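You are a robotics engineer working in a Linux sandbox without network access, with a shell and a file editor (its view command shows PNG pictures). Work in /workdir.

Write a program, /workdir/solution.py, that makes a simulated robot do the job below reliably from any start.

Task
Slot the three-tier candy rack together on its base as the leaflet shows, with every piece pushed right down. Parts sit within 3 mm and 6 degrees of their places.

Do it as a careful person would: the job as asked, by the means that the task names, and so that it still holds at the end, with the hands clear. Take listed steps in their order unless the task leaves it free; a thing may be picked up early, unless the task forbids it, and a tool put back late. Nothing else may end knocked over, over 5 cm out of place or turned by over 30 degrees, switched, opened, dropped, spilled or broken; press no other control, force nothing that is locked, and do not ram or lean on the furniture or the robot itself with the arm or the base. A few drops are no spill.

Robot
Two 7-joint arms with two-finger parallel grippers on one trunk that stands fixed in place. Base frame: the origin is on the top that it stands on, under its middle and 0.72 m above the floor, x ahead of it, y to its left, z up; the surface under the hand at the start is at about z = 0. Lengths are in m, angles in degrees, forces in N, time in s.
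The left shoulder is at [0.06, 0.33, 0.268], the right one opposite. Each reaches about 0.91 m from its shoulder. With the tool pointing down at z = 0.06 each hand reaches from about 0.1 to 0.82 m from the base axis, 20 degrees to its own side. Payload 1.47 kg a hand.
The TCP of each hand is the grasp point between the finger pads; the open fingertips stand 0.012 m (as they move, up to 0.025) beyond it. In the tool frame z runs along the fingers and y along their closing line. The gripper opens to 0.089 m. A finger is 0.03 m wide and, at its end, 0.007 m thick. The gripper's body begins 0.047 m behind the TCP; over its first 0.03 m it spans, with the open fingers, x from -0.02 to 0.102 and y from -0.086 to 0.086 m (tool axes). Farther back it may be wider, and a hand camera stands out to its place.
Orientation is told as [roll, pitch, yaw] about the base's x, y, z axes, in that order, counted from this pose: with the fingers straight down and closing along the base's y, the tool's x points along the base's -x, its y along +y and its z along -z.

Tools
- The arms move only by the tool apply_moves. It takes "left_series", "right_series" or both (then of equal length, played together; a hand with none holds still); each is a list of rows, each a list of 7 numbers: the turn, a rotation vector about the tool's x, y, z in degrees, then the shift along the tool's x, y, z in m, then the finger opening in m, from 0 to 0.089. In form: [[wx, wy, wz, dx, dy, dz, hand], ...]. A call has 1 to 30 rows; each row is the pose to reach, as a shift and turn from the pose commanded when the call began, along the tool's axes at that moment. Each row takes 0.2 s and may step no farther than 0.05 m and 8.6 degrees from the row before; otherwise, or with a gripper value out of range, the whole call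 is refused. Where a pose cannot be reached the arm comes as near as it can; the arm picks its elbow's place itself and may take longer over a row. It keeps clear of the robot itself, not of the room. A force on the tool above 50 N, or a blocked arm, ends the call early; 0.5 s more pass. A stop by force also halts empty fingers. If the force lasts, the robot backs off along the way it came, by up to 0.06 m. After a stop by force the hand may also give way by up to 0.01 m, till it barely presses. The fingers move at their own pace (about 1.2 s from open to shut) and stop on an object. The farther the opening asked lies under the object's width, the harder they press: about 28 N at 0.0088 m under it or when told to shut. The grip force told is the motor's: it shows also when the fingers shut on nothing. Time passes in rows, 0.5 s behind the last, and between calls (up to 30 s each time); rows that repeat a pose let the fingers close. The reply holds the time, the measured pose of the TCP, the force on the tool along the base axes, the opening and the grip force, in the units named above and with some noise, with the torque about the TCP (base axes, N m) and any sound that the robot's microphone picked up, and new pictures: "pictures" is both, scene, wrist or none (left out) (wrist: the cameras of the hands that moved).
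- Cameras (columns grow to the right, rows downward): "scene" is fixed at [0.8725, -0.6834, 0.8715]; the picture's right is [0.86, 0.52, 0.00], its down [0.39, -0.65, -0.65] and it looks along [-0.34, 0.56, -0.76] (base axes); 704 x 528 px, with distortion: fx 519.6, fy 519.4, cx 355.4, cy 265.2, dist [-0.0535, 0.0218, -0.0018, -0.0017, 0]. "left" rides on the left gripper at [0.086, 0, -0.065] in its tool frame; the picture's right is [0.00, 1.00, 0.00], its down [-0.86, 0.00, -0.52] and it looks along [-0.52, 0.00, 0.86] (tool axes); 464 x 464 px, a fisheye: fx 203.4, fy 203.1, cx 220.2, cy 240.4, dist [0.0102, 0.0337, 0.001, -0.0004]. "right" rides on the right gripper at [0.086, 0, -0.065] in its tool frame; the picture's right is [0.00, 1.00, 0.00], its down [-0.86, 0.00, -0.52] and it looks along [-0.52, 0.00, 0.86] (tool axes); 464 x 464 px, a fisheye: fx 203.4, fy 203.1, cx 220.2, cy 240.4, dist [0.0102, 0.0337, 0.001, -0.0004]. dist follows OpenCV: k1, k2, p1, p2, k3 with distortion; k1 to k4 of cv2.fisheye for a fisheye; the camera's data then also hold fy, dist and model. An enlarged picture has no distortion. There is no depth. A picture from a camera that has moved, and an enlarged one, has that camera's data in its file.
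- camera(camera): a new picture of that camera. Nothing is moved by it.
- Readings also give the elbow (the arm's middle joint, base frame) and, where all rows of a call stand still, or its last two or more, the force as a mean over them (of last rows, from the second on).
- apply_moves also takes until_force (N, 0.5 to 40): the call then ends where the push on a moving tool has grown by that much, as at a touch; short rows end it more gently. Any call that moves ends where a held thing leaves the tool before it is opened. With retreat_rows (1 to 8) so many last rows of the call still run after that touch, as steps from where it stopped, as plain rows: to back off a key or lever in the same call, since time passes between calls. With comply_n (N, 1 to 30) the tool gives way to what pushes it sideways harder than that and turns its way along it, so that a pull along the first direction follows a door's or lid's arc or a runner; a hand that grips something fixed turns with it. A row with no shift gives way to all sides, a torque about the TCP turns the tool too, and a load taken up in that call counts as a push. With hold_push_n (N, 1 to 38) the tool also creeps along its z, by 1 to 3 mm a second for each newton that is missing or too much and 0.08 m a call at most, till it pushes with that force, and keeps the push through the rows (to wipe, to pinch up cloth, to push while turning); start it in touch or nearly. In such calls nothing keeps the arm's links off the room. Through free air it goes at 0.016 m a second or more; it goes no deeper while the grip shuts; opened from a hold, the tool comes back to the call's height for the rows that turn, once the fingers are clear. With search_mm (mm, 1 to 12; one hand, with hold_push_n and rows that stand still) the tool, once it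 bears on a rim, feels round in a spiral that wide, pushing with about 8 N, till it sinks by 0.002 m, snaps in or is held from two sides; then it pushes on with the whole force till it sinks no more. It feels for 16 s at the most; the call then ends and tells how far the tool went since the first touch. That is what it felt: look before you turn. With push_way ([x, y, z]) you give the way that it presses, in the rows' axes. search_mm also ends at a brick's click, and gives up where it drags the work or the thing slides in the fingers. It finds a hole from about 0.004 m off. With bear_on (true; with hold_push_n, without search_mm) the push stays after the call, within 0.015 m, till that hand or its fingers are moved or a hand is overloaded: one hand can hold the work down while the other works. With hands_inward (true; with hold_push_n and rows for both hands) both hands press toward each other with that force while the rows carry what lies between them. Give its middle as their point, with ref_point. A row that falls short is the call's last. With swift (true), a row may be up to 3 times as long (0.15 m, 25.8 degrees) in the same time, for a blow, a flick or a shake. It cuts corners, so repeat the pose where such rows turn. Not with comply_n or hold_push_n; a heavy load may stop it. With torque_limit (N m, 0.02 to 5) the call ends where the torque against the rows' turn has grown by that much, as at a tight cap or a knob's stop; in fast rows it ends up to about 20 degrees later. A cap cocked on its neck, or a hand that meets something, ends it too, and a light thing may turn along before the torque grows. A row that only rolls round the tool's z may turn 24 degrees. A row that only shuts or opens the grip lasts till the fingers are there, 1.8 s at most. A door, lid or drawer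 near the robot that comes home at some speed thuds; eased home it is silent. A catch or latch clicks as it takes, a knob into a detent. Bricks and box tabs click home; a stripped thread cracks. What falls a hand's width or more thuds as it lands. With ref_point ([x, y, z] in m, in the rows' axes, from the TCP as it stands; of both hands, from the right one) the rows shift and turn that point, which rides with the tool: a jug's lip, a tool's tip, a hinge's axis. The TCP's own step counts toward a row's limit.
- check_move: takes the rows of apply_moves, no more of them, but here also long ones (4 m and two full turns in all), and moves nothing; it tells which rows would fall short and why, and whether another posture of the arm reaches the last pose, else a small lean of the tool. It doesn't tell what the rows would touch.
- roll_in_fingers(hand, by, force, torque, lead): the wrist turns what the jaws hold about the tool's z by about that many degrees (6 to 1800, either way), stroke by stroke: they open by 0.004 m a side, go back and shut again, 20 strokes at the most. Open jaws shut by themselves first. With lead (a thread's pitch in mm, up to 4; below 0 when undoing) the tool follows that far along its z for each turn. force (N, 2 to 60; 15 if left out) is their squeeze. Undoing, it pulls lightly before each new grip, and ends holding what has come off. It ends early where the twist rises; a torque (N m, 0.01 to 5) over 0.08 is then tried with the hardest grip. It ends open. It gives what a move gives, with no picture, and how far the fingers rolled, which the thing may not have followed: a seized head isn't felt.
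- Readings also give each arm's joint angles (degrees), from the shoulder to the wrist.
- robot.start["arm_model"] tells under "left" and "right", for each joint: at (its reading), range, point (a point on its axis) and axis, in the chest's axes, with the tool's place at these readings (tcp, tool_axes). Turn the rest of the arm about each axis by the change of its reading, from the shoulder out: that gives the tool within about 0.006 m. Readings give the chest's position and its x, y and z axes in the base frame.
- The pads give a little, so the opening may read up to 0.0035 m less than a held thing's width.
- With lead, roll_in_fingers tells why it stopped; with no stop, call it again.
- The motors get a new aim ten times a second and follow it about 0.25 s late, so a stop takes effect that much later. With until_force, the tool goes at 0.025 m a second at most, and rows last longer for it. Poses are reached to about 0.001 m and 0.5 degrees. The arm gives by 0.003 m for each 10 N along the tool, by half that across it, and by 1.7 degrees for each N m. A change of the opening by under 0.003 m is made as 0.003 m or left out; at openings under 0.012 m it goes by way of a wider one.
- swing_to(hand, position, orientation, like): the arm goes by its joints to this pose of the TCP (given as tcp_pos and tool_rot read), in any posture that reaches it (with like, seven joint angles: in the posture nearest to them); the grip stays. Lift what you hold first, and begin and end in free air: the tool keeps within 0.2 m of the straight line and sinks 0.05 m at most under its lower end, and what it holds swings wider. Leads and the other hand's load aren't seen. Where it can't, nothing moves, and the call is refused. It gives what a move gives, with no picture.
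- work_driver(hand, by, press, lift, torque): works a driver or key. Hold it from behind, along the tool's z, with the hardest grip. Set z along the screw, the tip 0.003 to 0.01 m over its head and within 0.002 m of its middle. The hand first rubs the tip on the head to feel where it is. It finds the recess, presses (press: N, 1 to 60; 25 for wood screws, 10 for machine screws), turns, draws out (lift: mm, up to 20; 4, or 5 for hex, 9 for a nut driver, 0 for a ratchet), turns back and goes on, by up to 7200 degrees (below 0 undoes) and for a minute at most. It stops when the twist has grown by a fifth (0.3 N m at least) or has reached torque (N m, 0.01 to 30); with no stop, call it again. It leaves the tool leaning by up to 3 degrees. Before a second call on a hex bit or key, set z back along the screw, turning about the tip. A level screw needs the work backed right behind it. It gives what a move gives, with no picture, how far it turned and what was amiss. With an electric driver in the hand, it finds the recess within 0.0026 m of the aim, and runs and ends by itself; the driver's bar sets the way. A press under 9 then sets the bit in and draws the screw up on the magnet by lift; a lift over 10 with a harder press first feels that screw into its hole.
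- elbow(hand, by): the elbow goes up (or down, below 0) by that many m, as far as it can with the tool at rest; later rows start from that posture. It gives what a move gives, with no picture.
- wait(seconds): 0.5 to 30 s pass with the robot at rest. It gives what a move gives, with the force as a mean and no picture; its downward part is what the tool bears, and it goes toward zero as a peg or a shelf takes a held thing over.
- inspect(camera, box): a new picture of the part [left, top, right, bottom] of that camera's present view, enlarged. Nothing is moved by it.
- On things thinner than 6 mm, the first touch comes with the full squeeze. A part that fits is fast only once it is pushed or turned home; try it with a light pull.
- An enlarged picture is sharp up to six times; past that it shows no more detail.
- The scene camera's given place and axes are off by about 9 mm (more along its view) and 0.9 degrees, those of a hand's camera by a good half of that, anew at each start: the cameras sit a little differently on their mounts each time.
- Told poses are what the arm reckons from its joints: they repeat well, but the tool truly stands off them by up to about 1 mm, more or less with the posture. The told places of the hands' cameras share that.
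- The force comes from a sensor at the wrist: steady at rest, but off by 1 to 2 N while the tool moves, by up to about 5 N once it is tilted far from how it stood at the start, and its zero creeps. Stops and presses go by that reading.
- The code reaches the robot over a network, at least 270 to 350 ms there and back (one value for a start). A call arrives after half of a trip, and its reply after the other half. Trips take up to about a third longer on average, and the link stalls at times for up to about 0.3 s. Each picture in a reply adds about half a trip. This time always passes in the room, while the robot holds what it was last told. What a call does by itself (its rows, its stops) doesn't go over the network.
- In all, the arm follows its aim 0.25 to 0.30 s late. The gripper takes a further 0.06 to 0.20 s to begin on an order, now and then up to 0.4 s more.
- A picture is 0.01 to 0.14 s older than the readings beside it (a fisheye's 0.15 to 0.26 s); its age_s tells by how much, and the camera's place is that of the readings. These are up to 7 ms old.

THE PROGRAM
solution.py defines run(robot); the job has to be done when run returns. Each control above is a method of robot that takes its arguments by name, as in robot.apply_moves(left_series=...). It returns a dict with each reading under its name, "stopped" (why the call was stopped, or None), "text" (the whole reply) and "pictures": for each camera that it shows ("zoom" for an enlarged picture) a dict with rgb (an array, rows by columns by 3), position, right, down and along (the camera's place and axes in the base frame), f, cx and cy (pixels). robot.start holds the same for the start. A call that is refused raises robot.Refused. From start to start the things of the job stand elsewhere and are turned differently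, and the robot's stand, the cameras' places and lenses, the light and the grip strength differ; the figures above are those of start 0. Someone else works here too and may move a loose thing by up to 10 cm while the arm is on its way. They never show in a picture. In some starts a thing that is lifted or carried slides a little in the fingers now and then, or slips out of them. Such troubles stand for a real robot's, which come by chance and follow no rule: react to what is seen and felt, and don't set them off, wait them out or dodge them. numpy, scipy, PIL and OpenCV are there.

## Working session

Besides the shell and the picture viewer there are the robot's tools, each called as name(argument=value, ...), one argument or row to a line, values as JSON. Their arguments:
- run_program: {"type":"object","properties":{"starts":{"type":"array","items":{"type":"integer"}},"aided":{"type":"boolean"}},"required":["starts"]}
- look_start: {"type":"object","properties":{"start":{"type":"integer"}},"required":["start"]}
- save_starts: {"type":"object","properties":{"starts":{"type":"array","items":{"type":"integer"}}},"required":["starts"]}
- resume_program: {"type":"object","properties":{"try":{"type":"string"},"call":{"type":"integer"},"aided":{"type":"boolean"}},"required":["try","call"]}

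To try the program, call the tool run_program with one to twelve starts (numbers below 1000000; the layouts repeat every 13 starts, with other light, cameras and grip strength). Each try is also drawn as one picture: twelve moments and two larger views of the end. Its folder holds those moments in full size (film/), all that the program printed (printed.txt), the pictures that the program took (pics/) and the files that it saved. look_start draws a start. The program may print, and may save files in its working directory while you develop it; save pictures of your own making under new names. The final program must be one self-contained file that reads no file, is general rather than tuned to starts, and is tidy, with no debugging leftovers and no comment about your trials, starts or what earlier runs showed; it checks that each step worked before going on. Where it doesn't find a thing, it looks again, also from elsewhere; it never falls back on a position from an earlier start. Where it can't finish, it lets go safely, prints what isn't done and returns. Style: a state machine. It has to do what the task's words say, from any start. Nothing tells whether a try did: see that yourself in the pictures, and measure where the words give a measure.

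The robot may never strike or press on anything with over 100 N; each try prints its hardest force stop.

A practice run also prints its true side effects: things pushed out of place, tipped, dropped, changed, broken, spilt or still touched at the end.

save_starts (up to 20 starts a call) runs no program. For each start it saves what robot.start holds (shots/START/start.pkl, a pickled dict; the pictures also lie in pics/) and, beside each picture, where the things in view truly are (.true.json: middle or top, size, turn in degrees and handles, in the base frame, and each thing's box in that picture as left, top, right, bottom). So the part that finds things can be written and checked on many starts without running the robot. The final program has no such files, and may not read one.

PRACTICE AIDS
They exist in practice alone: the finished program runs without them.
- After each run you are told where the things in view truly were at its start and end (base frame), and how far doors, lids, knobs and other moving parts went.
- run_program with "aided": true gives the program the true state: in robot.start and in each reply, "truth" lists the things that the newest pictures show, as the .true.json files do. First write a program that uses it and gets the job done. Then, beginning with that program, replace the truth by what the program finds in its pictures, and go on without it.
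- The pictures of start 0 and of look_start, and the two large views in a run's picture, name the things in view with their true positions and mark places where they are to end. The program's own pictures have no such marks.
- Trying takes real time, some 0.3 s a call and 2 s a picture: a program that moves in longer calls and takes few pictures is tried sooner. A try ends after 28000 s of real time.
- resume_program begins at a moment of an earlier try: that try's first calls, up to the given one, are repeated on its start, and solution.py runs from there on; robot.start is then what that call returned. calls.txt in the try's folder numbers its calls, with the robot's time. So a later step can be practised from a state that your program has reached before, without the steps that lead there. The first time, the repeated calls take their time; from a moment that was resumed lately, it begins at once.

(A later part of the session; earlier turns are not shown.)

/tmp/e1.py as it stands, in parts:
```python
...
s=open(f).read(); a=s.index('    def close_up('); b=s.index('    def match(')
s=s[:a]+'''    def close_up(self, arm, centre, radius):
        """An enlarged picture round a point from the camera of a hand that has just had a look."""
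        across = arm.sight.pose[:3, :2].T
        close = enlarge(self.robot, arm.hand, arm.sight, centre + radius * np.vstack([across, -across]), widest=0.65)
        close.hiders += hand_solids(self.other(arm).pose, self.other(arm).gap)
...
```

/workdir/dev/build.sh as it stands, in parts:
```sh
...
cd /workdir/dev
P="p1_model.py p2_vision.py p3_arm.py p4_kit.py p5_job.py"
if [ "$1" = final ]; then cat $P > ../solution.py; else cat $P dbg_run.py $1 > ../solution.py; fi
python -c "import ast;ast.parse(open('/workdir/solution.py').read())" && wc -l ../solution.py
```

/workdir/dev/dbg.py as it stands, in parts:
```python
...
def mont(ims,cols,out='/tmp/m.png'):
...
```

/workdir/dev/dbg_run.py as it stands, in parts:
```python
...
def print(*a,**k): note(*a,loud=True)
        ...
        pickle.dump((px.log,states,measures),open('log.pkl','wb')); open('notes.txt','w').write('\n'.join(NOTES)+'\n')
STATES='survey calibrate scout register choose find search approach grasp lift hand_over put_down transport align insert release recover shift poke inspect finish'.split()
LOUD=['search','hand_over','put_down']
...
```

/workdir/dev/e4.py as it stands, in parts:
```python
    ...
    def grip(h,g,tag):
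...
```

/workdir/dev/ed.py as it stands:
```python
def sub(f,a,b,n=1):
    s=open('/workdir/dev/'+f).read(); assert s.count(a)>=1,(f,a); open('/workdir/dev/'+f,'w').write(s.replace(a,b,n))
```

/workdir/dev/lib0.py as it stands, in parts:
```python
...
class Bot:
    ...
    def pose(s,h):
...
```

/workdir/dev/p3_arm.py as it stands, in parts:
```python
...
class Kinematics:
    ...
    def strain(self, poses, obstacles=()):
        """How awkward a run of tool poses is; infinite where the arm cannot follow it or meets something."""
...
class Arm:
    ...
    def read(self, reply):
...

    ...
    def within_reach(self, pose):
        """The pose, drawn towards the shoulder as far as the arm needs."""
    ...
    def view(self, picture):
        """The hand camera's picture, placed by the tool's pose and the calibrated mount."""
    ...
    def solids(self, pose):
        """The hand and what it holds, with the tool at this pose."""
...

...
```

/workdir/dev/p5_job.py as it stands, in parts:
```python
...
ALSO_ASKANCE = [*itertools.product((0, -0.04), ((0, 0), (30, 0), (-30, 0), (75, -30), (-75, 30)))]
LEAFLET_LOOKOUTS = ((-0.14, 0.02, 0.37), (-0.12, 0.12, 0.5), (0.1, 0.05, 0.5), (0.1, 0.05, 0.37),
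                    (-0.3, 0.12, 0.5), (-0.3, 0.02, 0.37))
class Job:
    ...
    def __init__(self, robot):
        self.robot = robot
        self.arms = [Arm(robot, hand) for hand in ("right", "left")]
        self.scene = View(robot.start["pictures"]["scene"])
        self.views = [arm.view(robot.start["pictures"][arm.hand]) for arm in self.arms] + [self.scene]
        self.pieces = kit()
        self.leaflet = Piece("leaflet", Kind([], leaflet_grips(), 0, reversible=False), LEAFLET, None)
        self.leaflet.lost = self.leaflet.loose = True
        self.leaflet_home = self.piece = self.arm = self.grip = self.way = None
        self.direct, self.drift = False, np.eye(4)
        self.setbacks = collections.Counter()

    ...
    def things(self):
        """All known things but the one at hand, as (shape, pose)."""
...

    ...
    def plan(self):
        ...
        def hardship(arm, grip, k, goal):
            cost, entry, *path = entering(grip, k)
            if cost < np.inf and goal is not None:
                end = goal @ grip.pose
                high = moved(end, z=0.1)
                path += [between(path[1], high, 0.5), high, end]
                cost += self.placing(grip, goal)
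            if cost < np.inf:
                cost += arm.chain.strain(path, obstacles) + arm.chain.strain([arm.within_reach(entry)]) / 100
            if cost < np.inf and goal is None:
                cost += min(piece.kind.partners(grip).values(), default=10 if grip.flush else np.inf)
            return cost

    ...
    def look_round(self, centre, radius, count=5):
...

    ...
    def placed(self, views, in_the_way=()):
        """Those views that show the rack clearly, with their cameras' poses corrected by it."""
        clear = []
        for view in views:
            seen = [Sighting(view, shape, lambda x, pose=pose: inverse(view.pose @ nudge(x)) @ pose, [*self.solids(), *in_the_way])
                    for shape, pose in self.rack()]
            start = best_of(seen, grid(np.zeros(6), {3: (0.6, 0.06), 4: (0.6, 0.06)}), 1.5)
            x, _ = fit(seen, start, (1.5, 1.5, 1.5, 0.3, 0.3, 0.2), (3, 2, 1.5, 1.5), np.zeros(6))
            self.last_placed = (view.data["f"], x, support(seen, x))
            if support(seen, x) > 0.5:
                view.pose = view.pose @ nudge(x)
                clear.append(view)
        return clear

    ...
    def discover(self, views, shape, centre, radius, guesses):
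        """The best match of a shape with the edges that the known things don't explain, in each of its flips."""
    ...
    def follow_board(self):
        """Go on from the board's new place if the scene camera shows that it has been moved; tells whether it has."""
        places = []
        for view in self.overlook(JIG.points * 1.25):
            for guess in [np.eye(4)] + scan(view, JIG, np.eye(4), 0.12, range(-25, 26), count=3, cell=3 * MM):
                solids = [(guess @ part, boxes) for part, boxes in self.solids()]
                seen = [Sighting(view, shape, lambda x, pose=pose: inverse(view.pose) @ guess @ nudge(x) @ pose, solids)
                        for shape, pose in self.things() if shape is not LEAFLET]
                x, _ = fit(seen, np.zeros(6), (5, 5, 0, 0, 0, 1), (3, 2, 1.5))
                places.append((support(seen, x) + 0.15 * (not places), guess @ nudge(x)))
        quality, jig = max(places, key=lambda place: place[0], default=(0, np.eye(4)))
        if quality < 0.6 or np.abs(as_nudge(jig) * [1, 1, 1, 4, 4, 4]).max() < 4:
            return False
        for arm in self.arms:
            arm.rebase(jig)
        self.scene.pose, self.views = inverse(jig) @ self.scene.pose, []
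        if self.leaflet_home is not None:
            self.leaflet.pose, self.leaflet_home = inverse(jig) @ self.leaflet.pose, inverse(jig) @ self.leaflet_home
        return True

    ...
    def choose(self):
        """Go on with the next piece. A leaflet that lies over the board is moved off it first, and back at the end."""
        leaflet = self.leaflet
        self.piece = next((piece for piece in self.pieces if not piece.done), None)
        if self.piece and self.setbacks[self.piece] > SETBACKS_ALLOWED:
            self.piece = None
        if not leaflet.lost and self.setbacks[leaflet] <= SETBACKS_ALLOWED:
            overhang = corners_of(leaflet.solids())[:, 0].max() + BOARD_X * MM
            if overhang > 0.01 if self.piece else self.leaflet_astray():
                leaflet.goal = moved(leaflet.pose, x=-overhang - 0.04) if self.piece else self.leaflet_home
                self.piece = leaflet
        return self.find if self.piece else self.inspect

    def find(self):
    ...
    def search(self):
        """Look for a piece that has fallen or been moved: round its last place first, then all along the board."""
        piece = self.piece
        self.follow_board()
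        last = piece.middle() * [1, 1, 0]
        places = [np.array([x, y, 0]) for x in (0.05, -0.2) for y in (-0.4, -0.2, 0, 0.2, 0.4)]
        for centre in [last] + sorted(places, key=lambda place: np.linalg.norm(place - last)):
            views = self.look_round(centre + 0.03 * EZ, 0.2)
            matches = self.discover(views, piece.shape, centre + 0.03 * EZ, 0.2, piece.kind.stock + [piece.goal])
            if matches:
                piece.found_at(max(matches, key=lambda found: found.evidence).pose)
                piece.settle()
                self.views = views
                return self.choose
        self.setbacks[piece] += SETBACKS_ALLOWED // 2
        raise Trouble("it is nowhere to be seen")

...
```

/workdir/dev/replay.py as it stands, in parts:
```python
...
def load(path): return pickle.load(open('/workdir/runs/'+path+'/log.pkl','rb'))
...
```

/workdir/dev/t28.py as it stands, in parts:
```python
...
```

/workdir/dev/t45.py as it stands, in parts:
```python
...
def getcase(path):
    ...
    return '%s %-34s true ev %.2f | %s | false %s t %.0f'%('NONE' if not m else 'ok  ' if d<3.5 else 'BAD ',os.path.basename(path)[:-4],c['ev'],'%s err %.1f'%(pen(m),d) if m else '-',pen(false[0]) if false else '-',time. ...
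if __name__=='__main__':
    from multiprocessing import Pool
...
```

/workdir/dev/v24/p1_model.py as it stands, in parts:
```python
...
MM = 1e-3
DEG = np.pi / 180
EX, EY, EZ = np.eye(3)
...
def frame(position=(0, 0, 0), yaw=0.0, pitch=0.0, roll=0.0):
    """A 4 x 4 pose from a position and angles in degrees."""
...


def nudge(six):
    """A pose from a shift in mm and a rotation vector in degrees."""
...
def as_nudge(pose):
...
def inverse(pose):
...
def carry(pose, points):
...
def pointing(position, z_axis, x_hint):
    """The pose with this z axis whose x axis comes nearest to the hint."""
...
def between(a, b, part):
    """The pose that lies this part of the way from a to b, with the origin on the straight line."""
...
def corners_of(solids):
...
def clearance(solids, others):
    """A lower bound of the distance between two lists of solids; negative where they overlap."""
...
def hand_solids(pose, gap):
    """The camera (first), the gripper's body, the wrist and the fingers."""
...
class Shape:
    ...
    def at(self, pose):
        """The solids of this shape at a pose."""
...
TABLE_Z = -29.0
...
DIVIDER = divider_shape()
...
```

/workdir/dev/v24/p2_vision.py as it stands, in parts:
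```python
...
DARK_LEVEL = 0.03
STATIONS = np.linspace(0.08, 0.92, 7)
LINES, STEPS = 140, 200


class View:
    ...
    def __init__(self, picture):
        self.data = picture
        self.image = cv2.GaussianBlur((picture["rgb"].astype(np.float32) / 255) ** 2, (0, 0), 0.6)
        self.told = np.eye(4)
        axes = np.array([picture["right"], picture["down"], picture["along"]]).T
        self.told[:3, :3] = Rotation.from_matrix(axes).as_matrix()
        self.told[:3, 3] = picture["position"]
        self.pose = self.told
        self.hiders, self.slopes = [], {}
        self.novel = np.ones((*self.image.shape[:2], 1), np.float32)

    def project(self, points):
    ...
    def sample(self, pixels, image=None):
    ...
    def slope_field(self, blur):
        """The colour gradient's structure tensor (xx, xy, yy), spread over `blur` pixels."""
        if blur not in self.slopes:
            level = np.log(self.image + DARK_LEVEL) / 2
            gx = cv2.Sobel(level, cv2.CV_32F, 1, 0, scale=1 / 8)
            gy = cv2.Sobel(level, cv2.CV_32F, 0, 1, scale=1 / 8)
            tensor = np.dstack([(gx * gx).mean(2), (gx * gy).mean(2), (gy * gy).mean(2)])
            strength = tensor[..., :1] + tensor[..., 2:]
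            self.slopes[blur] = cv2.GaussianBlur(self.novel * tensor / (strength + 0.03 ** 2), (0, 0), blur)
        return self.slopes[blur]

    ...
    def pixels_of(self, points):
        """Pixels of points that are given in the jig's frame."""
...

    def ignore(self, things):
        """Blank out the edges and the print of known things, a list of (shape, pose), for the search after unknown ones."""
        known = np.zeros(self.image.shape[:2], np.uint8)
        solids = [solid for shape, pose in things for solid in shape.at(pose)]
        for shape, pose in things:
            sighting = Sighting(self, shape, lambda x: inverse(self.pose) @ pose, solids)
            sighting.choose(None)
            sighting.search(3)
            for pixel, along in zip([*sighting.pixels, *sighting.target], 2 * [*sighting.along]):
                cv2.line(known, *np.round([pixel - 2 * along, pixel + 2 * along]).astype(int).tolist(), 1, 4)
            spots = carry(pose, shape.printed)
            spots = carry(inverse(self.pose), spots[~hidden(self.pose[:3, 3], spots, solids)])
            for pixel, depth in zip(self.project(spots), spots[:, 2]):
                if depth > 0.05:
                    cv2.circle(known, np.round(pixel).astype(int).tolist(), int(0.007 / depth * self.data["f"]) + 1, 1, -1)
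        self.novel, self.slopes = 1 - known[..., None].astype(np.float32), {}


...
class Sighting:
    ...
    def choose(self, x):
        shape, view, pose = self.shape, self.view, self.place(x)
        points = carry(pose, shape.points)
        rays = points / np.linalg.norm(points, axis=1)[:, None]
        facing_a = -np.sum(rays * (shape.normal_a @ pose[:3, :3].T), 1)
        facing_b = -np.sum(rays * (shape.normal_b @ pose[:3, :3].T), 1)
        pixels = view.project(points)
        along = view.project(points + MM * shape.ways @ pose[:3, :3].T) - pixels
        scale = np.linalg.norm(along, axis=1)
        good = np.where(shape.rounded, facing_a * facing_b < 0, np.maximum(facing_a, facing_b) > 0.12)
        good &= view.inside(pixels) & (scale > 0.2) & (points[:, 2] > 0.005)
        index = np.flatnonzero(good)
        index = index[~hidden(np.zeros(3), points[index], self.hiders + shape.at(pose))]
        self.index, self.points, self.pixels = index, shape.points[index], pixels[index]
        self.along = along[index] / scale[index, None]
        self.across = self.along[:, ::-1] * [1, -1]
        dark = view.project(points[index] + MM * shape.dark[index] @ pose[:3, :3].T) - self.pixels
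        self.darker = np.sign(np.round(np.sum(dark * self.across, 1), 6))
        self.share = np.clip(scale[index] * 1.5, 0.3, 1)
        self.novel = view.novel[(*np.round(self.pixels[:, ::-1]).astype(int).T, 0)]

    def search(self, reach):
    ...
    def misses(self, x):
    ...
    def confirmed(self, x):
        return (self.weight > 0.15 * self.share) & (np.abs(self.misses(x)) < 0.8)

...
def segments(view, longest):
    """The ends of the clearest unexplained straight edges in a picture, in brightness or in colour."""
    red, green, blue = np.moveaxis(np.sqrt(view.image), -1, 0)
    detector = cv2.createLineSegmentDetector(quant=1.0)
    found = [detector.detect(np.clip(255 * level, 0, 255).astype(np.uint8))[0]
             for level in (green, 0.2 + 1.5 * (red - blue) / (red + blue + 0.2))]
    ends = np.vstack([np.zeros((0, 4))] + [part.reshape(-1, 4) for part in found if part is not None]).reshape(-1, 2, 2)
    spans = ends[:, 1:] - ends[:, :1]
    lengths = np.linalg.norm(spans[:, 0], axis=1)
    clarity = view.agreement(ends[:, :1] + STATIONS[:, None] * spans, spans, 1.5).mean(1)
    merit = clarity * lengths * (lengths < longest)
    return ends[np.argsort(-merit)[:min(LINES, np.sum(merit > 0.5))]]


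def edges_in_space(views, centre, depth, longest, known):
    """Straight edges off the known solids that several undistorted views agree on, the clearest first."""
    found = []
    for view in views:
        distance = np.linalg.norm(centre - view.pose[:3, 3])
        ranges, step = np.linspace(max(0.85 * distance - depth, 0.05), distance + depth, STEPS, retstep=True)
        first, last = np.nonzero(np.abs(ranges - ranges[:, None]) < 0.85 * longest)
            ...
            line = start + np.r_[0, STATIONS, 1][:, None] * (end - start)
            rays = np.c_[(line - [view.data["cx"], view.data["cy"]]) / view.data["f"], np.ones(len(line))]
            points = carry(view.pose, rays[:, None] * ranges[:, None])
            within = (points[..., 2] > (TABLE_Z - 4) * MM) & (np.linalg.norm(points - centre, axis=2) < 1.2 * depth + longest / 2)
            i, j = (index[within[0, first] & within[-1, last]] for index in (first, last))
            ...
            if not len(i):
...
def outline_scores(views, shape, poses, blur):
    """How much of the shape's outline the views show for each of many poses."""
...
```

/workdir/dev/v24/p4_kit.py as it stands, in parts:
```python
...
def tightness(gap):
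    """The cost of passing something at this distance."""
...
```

```bash
cd /workdir/dev; python t28.py 026_start110 290 302 | cut -c1-220; cat > t51.py <<'E'
exec(open('replay.py').read())
log,states,ms=load('026_start110'); T=frame((0.4812,0.0066,0.029),-45)
for n in range(270,310):
    tr=log[n][3].get('truth')
    if tr and log[n][3].get('pictures'): print(n,log[n][0],log[n][1],[(t['name'][:8],tuple((carry(inverse(T),t['centre'])/MM).round(1).tolist()),t['tilt']) for t in tr if ('header' in t['name'] or 'divider' in t['name'] and carry(inverse(T),t['centre'])[1]<0.19)])
E
python t51.py | cut -c1-200
```

```text
290 swing_to search divider 1 left rows   {}
     -> [-157.2   60.5  288.6] [-0.1, 18.1, 154.0] F [0.1, 1.0, 0.2] q [ 25. -32.   1. 137.   0.  56.  -1.] None | 
291 apply_moves search divider 1 left rows 1 [0.   0.   0.   0.   0.   0.   0.01] {}
     -> [-156.8   60.5  288.7] [-0.1, 18.0, 154.0] F [0.3, 1.0, 0.0] q [ 25. -31.   1. 137.   0.  56.  -1.] None | left joints allow a turn about the tool's z of: [220.0, -220.0]
292 inspect search divider 1 right rows   {'camera': 'left', 'box': [106, 63, 334, 291]}
293 apply_moves find divider 1 left rows 1 [ 0.    0.    0.    0.01  0.   -0.04  0.01] {}
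     -> [-157.1   60.5  325.4] [-0.1, 17.9, 154.0] F [-0.2, 0.7, -0.3] q [ 25. -32.   1. 131.   0.  62.  -1.] None | left joints allow a turn about the tool's z of: [230.0, -230.0]
294 swing_to find divider 1 left rows   {}
     -> [-459.4  305.7  329.8] [-0.2, 0.3, -145.0] F [0.4, 1.0, 0.0] q [-35. -19.   0. 115.  -0.  84.   0.] None | 
295 swing_to find divider 1 right rows   {}
     -> [-98.7  99.6 290.6] [-0.2, 29.3, 135.5] F [0.4, 0.3, 0.3] q [ 60.  44.  -0.  42. -29. 100. 101.] None | 
296 apply_moves find divider 1 right rows 5 [ 0.    0.    0.   -0.06 -0.04  0.1   0.02] {}
     -> [-101.9  140.5  179.3] [-0.3, 29.5, 135.4] F [1.6, 1.0, 0.9] q [ 59.  55.  -1.  42. -28.  90. 104.] None | right joints allow a turn about the tool's z of: [70.0, -280.0]
297 inspect find divider 1 right rows   {'camera': 'right', 'box': [165, 222, 242, 299]}
298 apply_moves approach divider 1 right rows 6 [-0.24  0.49 -0.19 -0.04 -0.02  0.07  0.02] {}
     -> [-105.4  161.1   98.4] [0.0, 30.0, 135.5] F [0.5, 0.4, 0.3] q [ 59.  68.  -2.  32. -28.  88. 106.] None | right joints allow a turn about the tool's z of: [70.0, -280.0]
299 inspect approach divider 1 right rows   {'camera': 'right', 'box': [167, 217, 269, 319]}
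300 apply_moves grasp divider 1 right rows 12 [ 0.11  0.7   0.2  -0.03  0.    0.06  0.02] {'until_force': 7}
     -> [-104.   160.6   32.8] [-0.1, 30.7, 135.4] F [0.9, 0.1, -0.1] q [ 59.  69.  -2.  40. -28.  80. 110.] None | right joints allow a turn about the tool's z of: [70.0, -290.0]
301 apply_moves grasp divider 1 right rows 1 [0. 0. 0. 0. 0. 0. 0.] {}
     -> [-104.1  160.7   33.2] [-0.1, 30.7, 135.4] F [1.0, 0.1, 0.1] q [ 59.  69.  -2.  40. -28.  80. 110.] None | right joints allow a turn about the tool's z of: [70.0, -290.0]
276 inspect search divider 1 [('rack hea', (-93.8, 0.1, 131.0), 0), ('lane div', (-93.8, 161.4, 2.0), 0)]
279 apply_moves search divider 1 [('rack hea', (-93.8, 0.1, 131.0), 0), ('lane div', (-93.8, 161.4, 2.0), 0)]
280 inspect search divider 1 [('rack hea', (-93.8, 0.1, 131.0), 0), ('lane div', (-93.8, 161.4, 2.0), 0)]
282 apply_moves search divider 1 [('rack hea', (-93.8, 0.1, 131.0), 0), ('lane div', (-93.8, 161.4, 2.0), 0)]
283 inspect search divider 1 [('rack hea', (-93.8, 0.1, 131.0), 0), ('lane div', (-93.8, 161.4, 2.0), 0)]
285 apply_moves search divider 1 [('rack hea', (-93.8, 0.1, 131.0), 0), ('lane div', (-93.8, 161.4, 2.0), 0)]
286 inspect search divider 1 [('rack hea', (-93.8, 0.1, 131.0), 0), ('lane div', (-93.8, 161.4, 2.0), 0)]
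288 apply_moves search divider 1 [('rack hea', (-93.8, 0.1, 131.0), 0), ('lane div', (-93.8, 161.4, 2.0), 0)]
289 inspect search divider 1 [('rack hea', (-93.8, 0.1, 131.0), 0), ('lane div', (-93.8, 161.4, 2.0), 0)]
291 apply_moves search divider 1 [('rack hea', (-93.8, 0.1, 131.0), 0), ('lane div', (-93.8, 161.4, 2.0), 0)]
292 inspect search divider 1 [('rack hea', (-93.8, 0.1, 131.0), 0), ('lane div', (-93.8, 161.4, 2.0), 0)]
296 apply_moves find divider 1 [('rack hea', (-93.1, -3.4, 132.0), 1), ('lane div', (-93.8, 161.4, 2.0), 0)]
297 inspect find divider 1 [('rack hea', (-93.1, -3.4, 132.0), 1), ('lane div', (-93.8, 161.4, 2.0), 0)]
298 apply_moves approach divider 1 [('rack hea', (-93.8, 0.1, 131.0), 0), ('lane div', (-93.8, 161.4, 2.0), 0)]
299 inspect approach divider 1 [('rack hea', (-93.8, 0.1, 131.0), 0), ('lane div', (-93.8, 161.4, 2.0), 0)]
306 apply_moves transport divider 1 [('rack hea', (-93.8, 0.1, 131.0), 0), ('lane div', (65.3, -33.1, 223.0), 0)]
307 apply_moves transport divider 1 [('rack hea', (-93.8, 0.1, 131.0), 0), ('lane div', (65.3, -33.1, 223.0), 0)]
308 inspect transport divider 1 [('rack hea', (-93.8, 0.1, 131.0), 0), ('lane div', (65.3, -33.1, 223.0), 0)]
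309 inspect transport divider 1 [('rack hea', (-93.8, 0.1, 131.0), 0), ('lane div', (65.3, -33.1, 223.0), 0)]
```

```bash
cd /workdir/dev; cat > /tmp/e2.py <<'E'
exec(open('/workdir/dev/ed.py').read())
f='p5_job.py'
sub(f,'''                cost += arm.chain.strain(path, obstacles) + arm.chain.strain([arm.within_reach(entry)]) / 100
''','''                entry = arm.within_reach(entry)
                hands = [solid for part in (0, 0.33, 0.67) for solid in hand_solids(between(entry, path[0], part), grip.opening)]
                cost += arm.chain.strain(path, obstacles) + arm.chain.strain([entry]) / 100 + tightness(clearance(hands, obstacles)) / 100
''')
E
python /tmp/e2.py; timeout 560 python t45.py '*divider*' | cut -c1-175
```

```text
ok   020_start48_327_divider4           true ev 0.55 | ev 0.46 sup 0.73 in 0.32 near 0.33 min 0.0 err 2.8 | false ev 0.01 sup 0.62 in 0.42 near 0.49 min 0.0 t 16
ok   021_start73_320_divider5           true ev 0.88 | ev 0.91 sup 0.81 in 0.00 near 0.38 min 1.2 err 0.3 | false ev -0.36 sup 0.48 in 0.00 near 0.00 min 133.0 t 20
ok   022_start40_238_divider2           true ev 0.85 | ev 0.72 sup 0.87 in 0.23 near 0.47 min 0.0 err 0.1 | false ev 0.01 sup 0.84 in 0.62 near 0.97 min 0.0 t 16
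ok   022_start40_288_divider3           true ev 0.78 | ev 0.68 sup 0.83 in 0.32 near 0.36 min 0.0 err 0.4 | false ev 0.00 sup 0.93 in 0.84 near 0.97 min 0.0 t 16
ok   022_start41_247_divider1           true ev 0.50 | ev 0.44 sup 0.74 in 0.18 near 0.42 min 0.0 err 0.4 | false ev 0.00 sup 0.81 in 0.41 near 0.95 min 0.0 t 18
ok   022_start45_308_divider2           true ev 0.83 | ev 0.77 sup 0.88 in 0.26 near 0.49 min 0.4 err 0.1 | false ev 0.00 sup 0.00 in 0.52 near 0.77 min 0.0 t 17
ok   022_start46_364_divider1           true ev 0.99 | ev 0.92 sup 0.90 in 0.33 near 0.37 min 0.0 err 0.2 | false ev 0.14 sup 0.69 in 0.52 near 0.56 min 0.0 t 18
ok   023_start46_336_divider1           true ev 1.81 | ev 1.71 sup 0.91 in 0.23 near 0.49 min 0.0 err 0.5 | false ev 0.00 sup 0.97 in 0.84 near 0.97 min 0.0 t 18
NONE 023_start49_427_divider1           true ev 0.34 | - | false ev 0.00 sup 0.87 in 0.84 near 1.00 min 0.0 t 18
NONE 023_start49_476_divider1           true ev 0.62 | - | false ev 0.07 sup 0.72 in 1.00 near 1.00 min 0.0 t 18
BAD  023_start53_274_divider3           true ev 0.71 | ev 0.20 sup 0.83 in 1.00 near 1.00 min 0.0 err 423.9 | false ev 0.22 sup 0.84 in 1.00 near 1.00 min 0.0 t 18
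NONE 023_start53_292_divider3           true ev 0.73 | - | false ev 0.00 sup 0.88 in 0.56 near 0.78 min 0.0 t 17
NONE 023_start53_311_divider3           true ev 0.33 | - | false ev 0.07 sup 0.76 in 1.00 near 1.00 min 0.0 t 14
NONE 023_start53_368_divider3           true ev -0.17 | - | false ev 0.02 sup 0.74 in 0.58 near 0.78 min 0.0 t 12
ok   023_start54_227_divider1           true ev 0.91 | ev 0.90 sup 0.83 in 0.37 near 0.51 min 0.0 err 0.1 | false ev 0.02 sup 0.73 in 0.60 near 0.73 min 0.0 t 16
ok   023_start54_249_divider1           true ev 1.26 | ev 1.25 sup 0.85 in 0.37 near 0.51 min 0.0 err 0.2 | false ev 0.12 sup 0.78 in 0.58 near 0.78 min 0.0 t 17
ok   023_start54_298_divider1           true ev 1.22 | ev 1.25 sup 0.90 in 0.37 near 0.51 min 0.3 err 0.5 | false ev 0.00 sup 0.91 in 0.74 near 0.97 min 0.0 t 11
BAD  023_start54_397_divider4           true ev 0.94 | ev 0.37 sup 0.84 in 0.51 near 0.56 min 0.0 err 274.2 | false ev 0.37 sup 0.84 in 0.51 near 0.56 min 0.0 t 18
NONE 023_start54_449_divider4           true ev 0.83 | - | false ev 0.00 sup 0.87 in 0.52 near 0.96 min 0.0 t 14
ok   023_start54_510_divider4           true ev 1.05 | ev 0.82 sup 0.87 in 0.01 near 0.07 min 0.9 err 0.0 | false ev 0.00 sup 0.95 in 0.82 near 0.97 min 0.0 t 13
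ok   023_start58_300_divider5           true ev 1.41 | ev 1.16 sup 0.87 in 0.08 near 0.22 min 0.2 err 0.1 | false ev 0.43 sup 0.78 in 0.56 near 0.59 min 0.0 t 18
ok   023_start58_321_divider5           true ev 1.32 | ev 1.18 sup 0.91 in 0.12 near 0.44 min 0.3 err 0.0 | false ev 0.04 sup 0.83 in 0.58 near 0.75 min 0.0 t 21
ok   023_start58_373_divider5           true ev 0.78 | ev 0.68 sup 0.80 in 0.45 near 0.68 min 0.0 err 0.9 | false ev -0.07 sup 0.47 in 0.34 near 0.37 min 0.0 t 19
```

```bash
cd /workdir/dev; cat > t52.py <<'E'
exec(open('t45.py').read().split("if __name__")[0])
ims=[]
for pat in sys.argv[1:]:
  for path in sorted(glob.glob('cases/%s.pkl'%pat)):
    c,job,views=getcase(path); p=job.piece; print(path,(carry(c['true'],p.shape.middle)/MM).round(),Rotation.from_matrix(c['true'][:3,:3]).as_euler('xyz',degrees=True).round(),'centre',(c['centre']/MM).round())
    for v in views:
        x,y=v.pixels_of(carry(c['true'],p.shape.middle)); k=2
        im=Image.fromarray(cv2.resize(v.data['rgb'],None,fx=k,fy=k,interpolation=cv2.INTER_CUBIC))
        ims.append(im.crop([int(x*k-130),int(y*k-130),int(x*k+130),int(y*k+130)]))
    ims+=[Image.new('RGB',(260,260))]*(5-len(views))
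mont(ims,5)
E
python t52.py '*49_427*' '*53_274*' '*53_292*' '*54_397*'
```

```text
cases/023_start49_427_divider1.pkl [ 63. -34.  77.] [ -1.  18. 175.] centre [ 64. -34.  30.]
cases/023_start53_274_divider3.pkl [-71. 108. 135.] [-120.   90.   60.] centre [-9. -3. 30.]
cases/023_start53_292_divider3.pkl [-71. 108. 134.] [158.  90. -22.] centre [-39. -14.  30.]
cases/023_start54_397_divider4.pkl [-215.  180.   -4.] [ 1. 42.  4.] centre [-23.  96.  30.]
```

View /tmp/m.png

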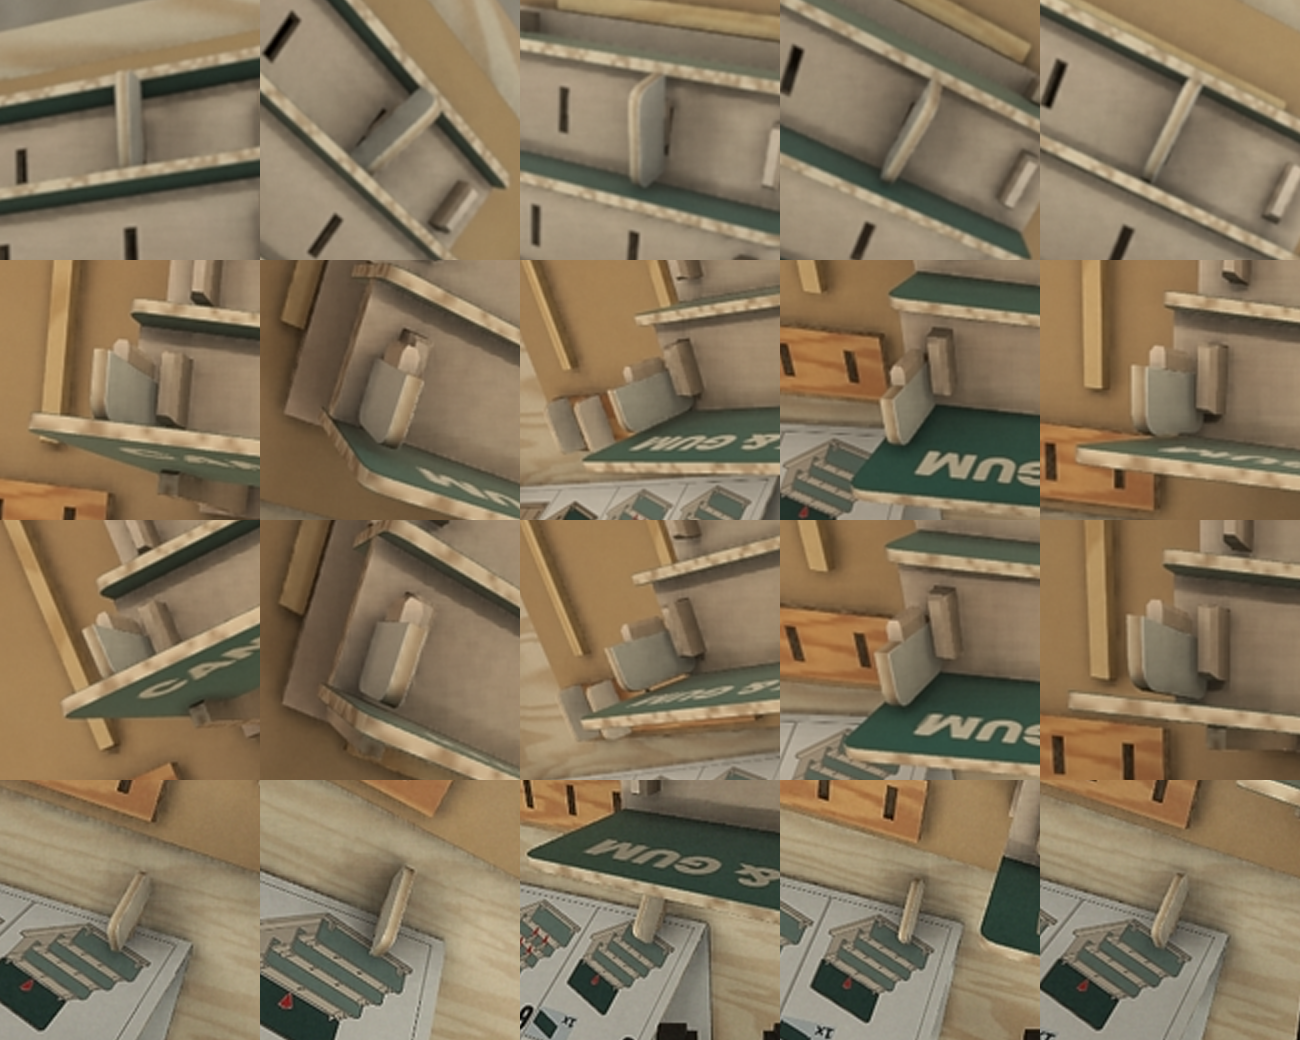

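```bash
cd /workdir/dev; cat > t53.py <<'E'
exec(open('t45.py').read().split("if __name__")[0])
def stage(path):
    c,job,views=getcase(path); p=job.piece; shape=p.shape; known=job.solids(); out=path[6:-4]
    for v in views: v.ignore(job.things())
    E=edges_in_space(views,c['centre'],0.2,shape.lines[0][0]+0.015,known)
    tree=cKDTree(carry(c['true'],shape.points)); t0=time.time()
    good=[i for i,(a,b) in enumerate(E) if tree.query(np.linspace(a,b,5))[0].max()<0.006]
    rolls = np.array([frame(yaw=angle) for angle in range(0, 360, 5)]); hint = np.array([0.31, 0.57, 0.76]); ranked=[]; src=[]
    for k,(a,b) in enumerate(E[:300]):
        poses = np.vstack([pointing(seen, b - a, hint) @ rolls @ inverse(pointing(own, q - p, hint))
                           for length, *ends in shape.lines if length + 0.015 > np.linalg.norm(b - a)
                           for p, q in (ends, ends[::-1]) for seen, own in ((a, p), (b, q))])
        poses = poses[(poses[:, 2, :3] @ shape.points[::20].T).min(1) + poses[:, 2, 3] > (TABLE_Z - 8) * MM]
        if len(poses): r=list(poses[np.argsort(-outline_scores(views, shape, poses, 3.0))[:5]]); ranked+=r; src+=[k]*len(r)
    poses=np.array(ranked); mf=lambda P:np.array([tree.query(carry(q,shape.points[::4]))[0].mean() for q in P])/MM
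    s=outline_scores(views,shape,poses,3.0); o=np.argsort(-s); m=mf(poses)
    out+=' edges %d good %s true score %.1f/%.1f\n   first: top %.1f; near truth '%(len(E),good[:6],outline_scores(views,shape,c['true'][None],3.0)[0],outline_scores(views,shape,c['true'][None],1.5)[0],s.max())+str([(int(r),src[i],round(float(m[i]),1)) for r,i in enumerate(o) if m[i]<6][:5])
    middle, dice = frame(shape.middle), np.random.default_rng(0)
    for blur, size in ((3.0, 2.0), (3.0, 1.5), (1.5, 1.0), (1.5, 0.7)):
        steps = dice.normal(size=(40, 6)) * np.repeat([size, size * MM / shape.radius / DEG], 3)
        trials = poses[:, None] @ np.array([middle @ nudge(step) @ inverse(middle) for step in [np.zeros(6), *steps]])
        scores = outline_scores(views, shape, trials.reshape(-1, 4, 4), blur).reshape(len(poses), -1)
        poses = trials[np.arange(len(poses)), scores.argmax(1)]
    s=scores.max(1); o=np.argsort(-s); m=mf(poses)
    out+='\n   refined: top %.1f; near truth '%s.max()+str([(int(r),src[i],round(float(m[i]),1),round(float(s[i]),1)) for r,i in enumerate(o) if m[i]<6][:5])+' t %d'%(time.time()-t0)
    out+='\n   tops '+' '.join(str((carry(poses[i],shape.middle)/MM).round().astype(int).tolist()) for i in o[:60:10])
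    return out
if __name__=='__main__':
    from multiprocessing import Pool
    paths=sorted(p for pat in sys.argv[1:] for p in glob.glob('cases/%s.pkl'%pat))
    with Pool(2) as pool:
        for r in pool.imap(stage,paths): print(r,flush=True)
E
timeout 560 python t53.py '*49_4*div*' '*53_2*div*' '*54_397*' '*54_449*'
```

```text
023_start49_427_divider1 edges 517 good [20, 40, 52, 55, 78, 84] true score 29.0/38.1
   first: top 68.0; near truth [(488, 20, 3.1), (505, 20, 3.4), (509, 52, 2.4), (520, 20, 3.1), (529, 52, 1.8)]
   refined: top 83.1; near truth [(549, 40, 2.8, 42.8), (554, 52, 1.9, 42.4), (567, 40, 2.6, 42.0), (572, 52, 1.9, 41.8), (574, 52, 2.6, 41.7)] t 29
   tops [56, -261, -22] [100, -261, -21] [56, -260, -18] [6, -252, -5] [55, -260, -19] [7, -257, -11]
023_start49_476_divider1 edges 607 good [25, 27, 45, 70, 100, 108] true score 30.2/37.7
   first: top 68.7; near truth [(473, 136, 4.8), (502, 136, 4.7), (523, 136, 5.6), (526, 136, 4.5), (553, 136, 5.1)]
   refined: top 84.9; near truth [(501, 136, 1.4, 43.8), (509, 25, 1.6, 43.7), (512, 108, 1.9, 43.6), (535, 100, 1.5, 43.1), (537, 100, 2.0, 43.1)] t 26
   tops [112, -262, -23] [86, -250, -4] [96, -249, -3] [105, -255, -13] [112, -255, -11] [48, -260, -19]
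023_start53_274_divider3 edges 571 good [270, 275, 299, 311, 334, 345] true score 21.6/32.5
   first: top 69.3; near truth []
   refined: top 86.6; near truth [] t 29
   tops [54, -258, -17] [46, -263, -22] [43, -251, -4] [84, -251, -5] [56, -249, 0] [8, -259, -18]
023_start53_292_divider3 edges 596 good [139, 204, 234, 384, 419] true score 25.9/39.5
   first: top 64.3; near truth [(989, 87, 5.4), (1062, 87, 5.7), (1138, 82, 5.4), (1159, 234, 5.1)]
   refined: top 78.5; near truth [(818, 87, 4.6, 39.4), (1076, 82, 2.8, 34.1), (1123, 87, 5.3, 33.2), (1138, 234, 5.3, 32.9)] t 26
   tops [-176, -96, -18] [41, -253, -5] [36, -251, -4] [33, -256, -15] [35, -253, -7] [-174, -155, -12]
023_start54_397_divider4 edges 583 good [206] true score 20.8/25.4
   first: top 47.9; near truth [(1140, 157, 6.0), (1322, 206, 4.6), (1363, 206, 3.8), (1370, 206, 3.0), (1372, 206, 2.6)]
   refined: top 68.9; near truth [(1083, 157, 5.9, 33.0), (1289, 206, 5.1, 29.4), (1346, 157, 5.9, 28.5), (1356, 206, 4.6, 28.3)] t 34
   tops [-127, 276, -4] [-131, 231, -7] [-131, 275, -9] [-127, 276, -6] [-131, 276, -5] [-127, 231, -7]
023_start54_449_divider4 edges 557 good [66, 121] true score 27.4/33.7
   first: top 55.7; near truth [(600, 66, 4.5), (768, 66, 5.3), (911, 121, 5.3), (917, 121, 4.3), (959, 66, 5.2)]
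   refined: top 69.4; near truth [(638, 66, 5.9, 44.1), (808, 121, 3.9, 41.5), (844, 121, 4.8, 40.9), (890, 121, 4.5, 40.1), (927, 121, 3.5, 39.7)] t 26
   tops [-290, -80, -12] [-279, -44, 12] [-128, 196, -14] [-128, 230, -5] [-127, 195, -12] [-85, 54, 116]
```

```bash
cd /workdir/dev; cat > t54.py <<'E'
exec(open('t45.py').read().split("if __name__")[0])
ims=[]
for pat,ks in (('*53_274*',(0,2)),('*54_397*',(1,))):
    path=glob.glob('cases/%s.pkl'%pat)[0]; c,job,views=getcase(path)
    for k in ks:
        v=views[k]; v.ignore(job.things()); f=v.slope_field(1.5); s=np.hypot(f[...,0]-f[...,2],2*f[...,1])
        ims.append((v.data['rgb'],np.dstack([np.clip(s*400,0,255).astype(np.uint8)]*2+[(120*(1-v.novel[...,0])).astype(np.uint8)])))
mont([a for a,b in ims]+[b for a,b in ims],3)
E
python t54.py
```

```text
(no output)
```

View /tmp/m.png

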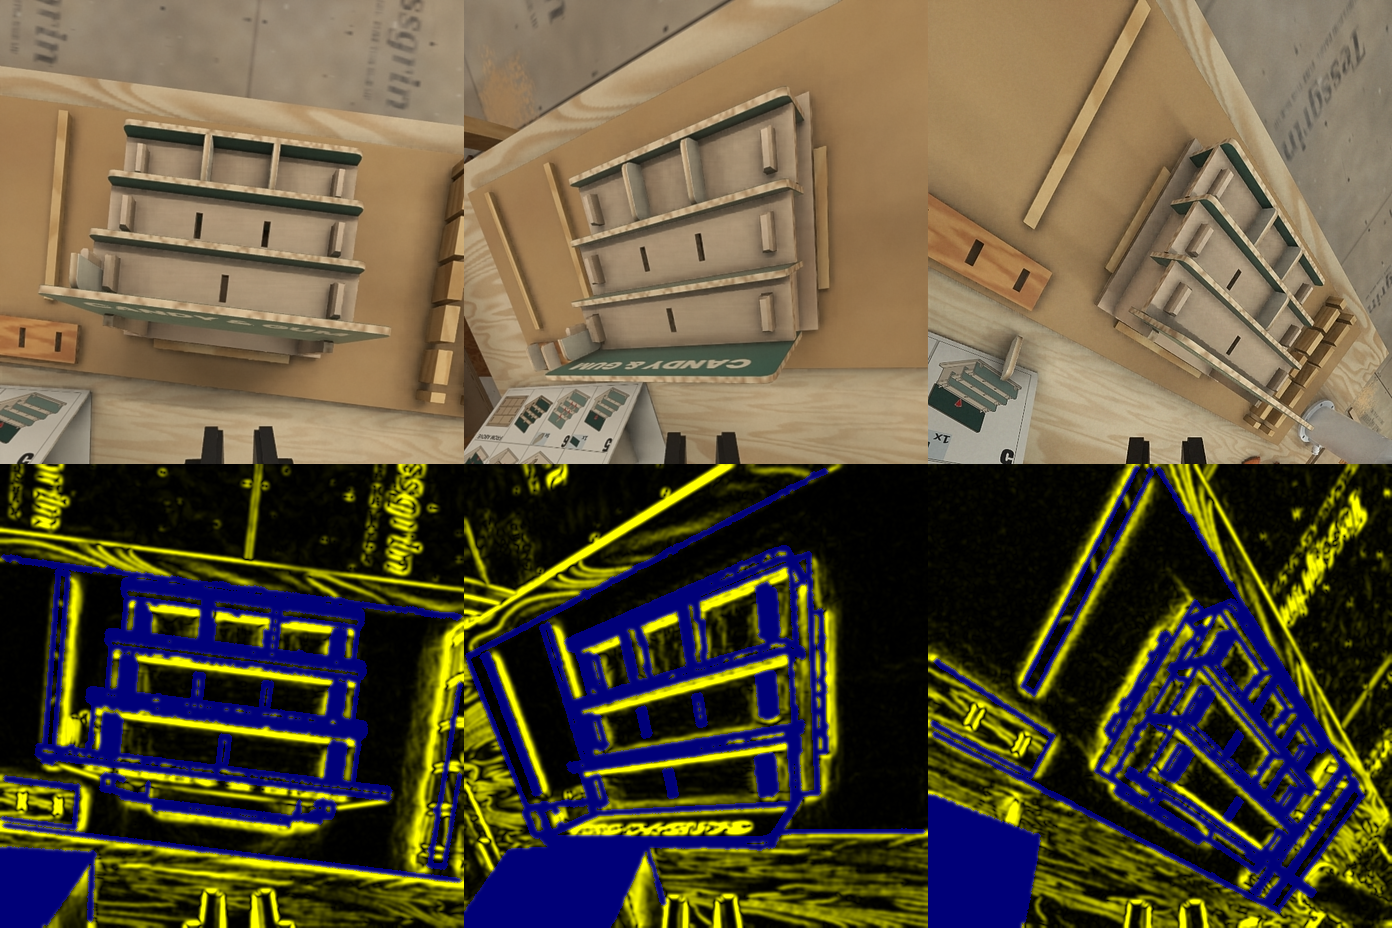

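```bash
cd /workdir/dev; cat x2.py; cat > /tmp/e3.py <<'E'
exec(open('/workdir/dev/ed.py').read())
f='p2_vision.py'
sub(f,'''STATIONS = np.linspace(0.08, 0.92, 7)
LINES, STEPS = 140, 200
''','''STATIONS = np.linspace(0.08, 0.92, 7)
''')
sub(f,"min(LINES, np.sum(merit > 0.5))","min(140, np.sum(merit > 0.5))")
sub(f,"distance + depth, STEPS, retstep=True","distance + depth, 200, retstep=True")
sub(f,'''        self.novel = np.ones((*self.image.shape[:2], 1), np.float32)
''','''        self.novel = self.changed = np.ones((*self.image.shape[:2], 1), np.float32)
''')
sub(f,"cv2.GaussianBlur(self.novel * tensor /","cv2.GaussianBlur(self.novel * self.changed * tensor /")
sub(f,'''    def ignore(self, things):
        """Blank out the edges and the print of known things, a list of (shape, pose), for the search after unknown ones."""
        known = np.zeros(self.image.shape[:2], np.uint8)
        solids = [solid for shape, pose in things for solid in shape.at(pose)]
''','''    def rays(self, pixels):
        """The lines of sight through pixels of an enlarged picture, in the camera's frame, one metre deep."""
        level = (pixels - [self.data["cx"], self.data["cy"]]) / self.data["f"]
        return np.concatenate([level, np.ones_like(level[..., :1])], -1)

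    def compare(self, earlier, unknown):
        """Mark where the picture differs from an earlier one from the same place; that says nothing behind `unknown` solids."""
        rays = self.rays(np.dstack(np.indices(self.image.shape[:2])[::-1])) @ self.pose[:3, :3].T
        pixels = earlier.pixels_of(self.pose[:3, 3] + 0.4 * rays)
        new, old = (np.log(image + DARK_LEVEL) / 2 for image in (self.image, earlier.sample(pixels)))
        old += np.median(new - old, axis=(0, 1))
        near = np.ones((3, 3))
        difference = np.maximum(new - cv2.dilate(old, near), cv2.erode(old, near) - new).max(2)
        changed = (cv2.blur(np.maximum(difference, 0), (3, 3)) > 0.02).astype(np.uint8)
        for solid in unknown:
            cv2.fillConvexPoly(changed, cv2.convexHull(self.pixels_of(corners_of([solid])).astype(np.int32)), 1)
        self.changed, self.slopes = cv2.dilate(changed, np.ones((7, 7)))[..., None].astype(np.float32), {}

    def ignore(self, things, solids):
        """Blank out the edges and the print of known things, a list of (shape, pose), for the search after unknown ones."""
        known = np.zeros(self.image.shape[:2], np.uint8)
''')
sub(f,'''        self.novel = view.novel[(*np.round(self.pixels[:, ::-1]).astype(int).T, 0)]
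''','''        self.novel, self.changed = (mask[(*np.round(self.pixels[:, ::-1]).astype(int).T, 0)] for mask in (view.novel, view.changed))
''')
sub(f,"return (self.weight > 0.15 * self.share) & (np.abs(self.misses(x)) < 0.8)","return (self.changed * self.weight > 0.15 * self.share) & (np.abs(self.misses(x)) < 0.8)")
sub(f,'''            rays = np.c_[(line - [view.data["cx"], view.data["cy"]]) / view.data["f"], np.ones(len(line))]
            points = carry(view.pose, rays[:, None] * ranges[:, None])
''','''            points = carry(view.pose, view.rays(line)[:, None] * ranges[:, None])
''')
f='p5_job.py'
sub(f,'''LEAFLET_LOOKOUTS =''','''DIVIDER_ZONES = np.array([(-0.01, 0.07, 0.03), (-0.13, 0.3, 0.03)])
LEAFLET_LOOKOUTS =''')
sub(f,'''        self.direct, self.drift = False, np.eye(4)
''','''        self.direct, self.drift, self.memory = False, np.eye(4), []
''')
sub(f,'''        for view in views:
            view.ignore(self.things())
''','''        for view in views:
            things = self.things()
            for earlier in self.memory if shape is DIVIDER else ():
                if np.abs(as_nudge(inverse(earlier.pose) @ view.pose)).max() < 4:
                    view.compare(earlier, [solid for pose in self.piece.kind.stock for solid in shape.at(pose)])
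                    things = [thing for thing in things if thing[0] is shape]
            view.ignore(things, self.solids())
''')
sub(f,"self.scene.pose, self.views = inverse(jig) @ self.scene.pose, []","self.scene.pose, self.views, self.memory = inverse(jig) @ self.scene.pose, [], []")
sub(f,'''        return self.find if self.piece else self.inspect
''','''        if self.piece is None:
            return self.inspect
        return self.memorise if self.piece.shape is DIVIDER and not (self.memory or self.piece.loose) else self.find

    def memorise(self):
        """Take pictures of where the dividers travel; one that falls there is small, and best found by what has changed."""
        self.memory = [view for centre in DIVIDER_ZONES for view in self.look_round(centre, 0.2)]
        return self.find
''')
sub(f,'''        last = piece.middle() * [1, 1, 0]
        places = [np.array([x, y, 0]) for x in (0.05, -0.2) for y in (-0.4, -0.2, 0, 0.2, 0.4)]
        for centre in [last] + sorted(places, key=lambda place: np.linalg.norm(place - last)):
            views = self.look_round(centre + 0.03 * EZ, 0.2)
            matches = self.discover(views, piece.shape, centre + 0.03 * EZ, 0.2, piece.kind.stock + [piece.goal])
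''','''        last = np.r_[piece.middle()[:2], 0.03]
        first, then = (sorted(places, key=lambda place: np.linalg.norm(place - last)) for places in (
            DIVIDER_ZONES if piece.shape is DIVIDER else [last],
            np.array([*itertools.product((0.05, -0.2), (-0.4, -0.2, 0, 0.2, 0.4), [0.03])])))
        for centre in first + then:
            views = self.look_round(centre, 0.2)
            matches = self.discover(views, piece.shape, centre, 0.2, piece.kind.stock + [piece.goal])
''')
f='dbg_run.py'
sub(f,"choose find search","choose memorise find search")
E
python /tmp/e3.py; cat mkcases.py
```

```text
drops(lambda rng,job:{p.name:int(rng.integers(10,34)) for p in job.pieces if rng.random()<(0.25 if p.shape is SIDE else 0.4 if p.shape is HEADER else 0.25)})
LOUD[:]=[]
QUIET.append(1)
# collect first searches after each drop, with true poses -> /workdir/dev/cases/*.pkl
exec(open('replay.py').read())
import os
os.makedirs('cases',exist_ok=True)
TN={'side':'side','two-slot shelf':'shelf','one-slot shelf':'shelf','lip':'lip','header':'header','divider':'divider'}
def centre_of(shape): return np.array({'side':(0,0,55),'lip':(0,0,37.5),'header':(0,0,56),'divider':(0,0,9)}.get(shape.name,(0,0,-4.5)))*MM
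for path in sorted(glob.glob('../runs/%s/log.pkl'%sys.argv[1])):
    run=path.split('/')[2]; log,states,ms=load(run); done=[]
    for st in states:
        if st['name']!='search': continue
        ns=[n for n in range(st['n0'],st['n1']) if log[n][0]=='inspect' and log[n][2]['camera']!='scene'][:5]
        if len(ns)<3: continue
        job=job_at(log,st['before'],st['n0']-1); p=job.piece; o=job.arms[0].origin
        ts=[t for n in range(ns[0]-1,ns[-1]+1) for t in log[n][3].get('truth',[]) if TN[p.shape.name] in t['name']]
        others=[carry(q.pose,centre_of(q.shape)) for q in job.pieces if q is not p]
        ts=[(carry(inverse(o),t['centre']),t) for t in ts]
        ts=[t for t in ts if min(np.linalg.norm(t[0]-x) for x in others)>0.006]
        if not ts: print(run,p.name,'no truth'); continue
        c,t=ts[-1]; centre=p.middle()*[1,1,0]+0.03*EZ
        if any(k==st['piece'] and np.linalg.norm(c-c0)<0.003 and np.linalg.norm(centre-e0)<0.03 for k,c0,e0 in done): continue
        done.append((st['piece'],c,centre))
        views=[zoom_at(job,log,n) for n in ns]
        for v in views: v.ignore(job.things())
        cand=[frame(c,t['yaw']-heading(o)+y,pi,ro)@frame(-centre_of(p.shape)) for y in (0,180) for pi in range(-90,91,3) for ro in range(-180,180,3) if abs(np.degrees(np.arccos(np.clip(np.cos(pi*DEG)*np.cos(ro*DEG),-1,1)))-t['tilt'])<2.5]
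        cand=np.array(cand); sc=outline_scores(views,p.shape,cand,1.5)
        best=max((Match(views,p.shape,q,(1.5,1.5,1.5,3,3,3),job.solids()) for q in cand[np.argsort(-sc)[:8]]),key=lambda m:m.evidence)
        print(run,st['n0'],p.name,(c/MM).round(),t['tilt'],'dist %.0f'%(np.linalg.norm((c-centre))/MM),'true ev %.2f sup %.2f off %.1f'%(best.evidence,best.support,np.linalg.norm(carry(best.pose,centre_of(p.shape))-c)/MM),flush=True)
        pickle.dump(dict(start={k:v for k,v in log[0][3].items() if k!='truth'},snap=st['before'],views=[(v.data,v.pose,v.hiders) for v in views],centre=centre,true=best.pose,ev=best.evidence,
                         reply=[l[3] for l in log[:st['n0']] if 'left_tcp_pos' in l[3] and not l[3].get('pictures')][-1]),open('cases/%s_%d_%s.pkl'%(run,st['n0'],p.name.replace(' ','')),'wb'))
```

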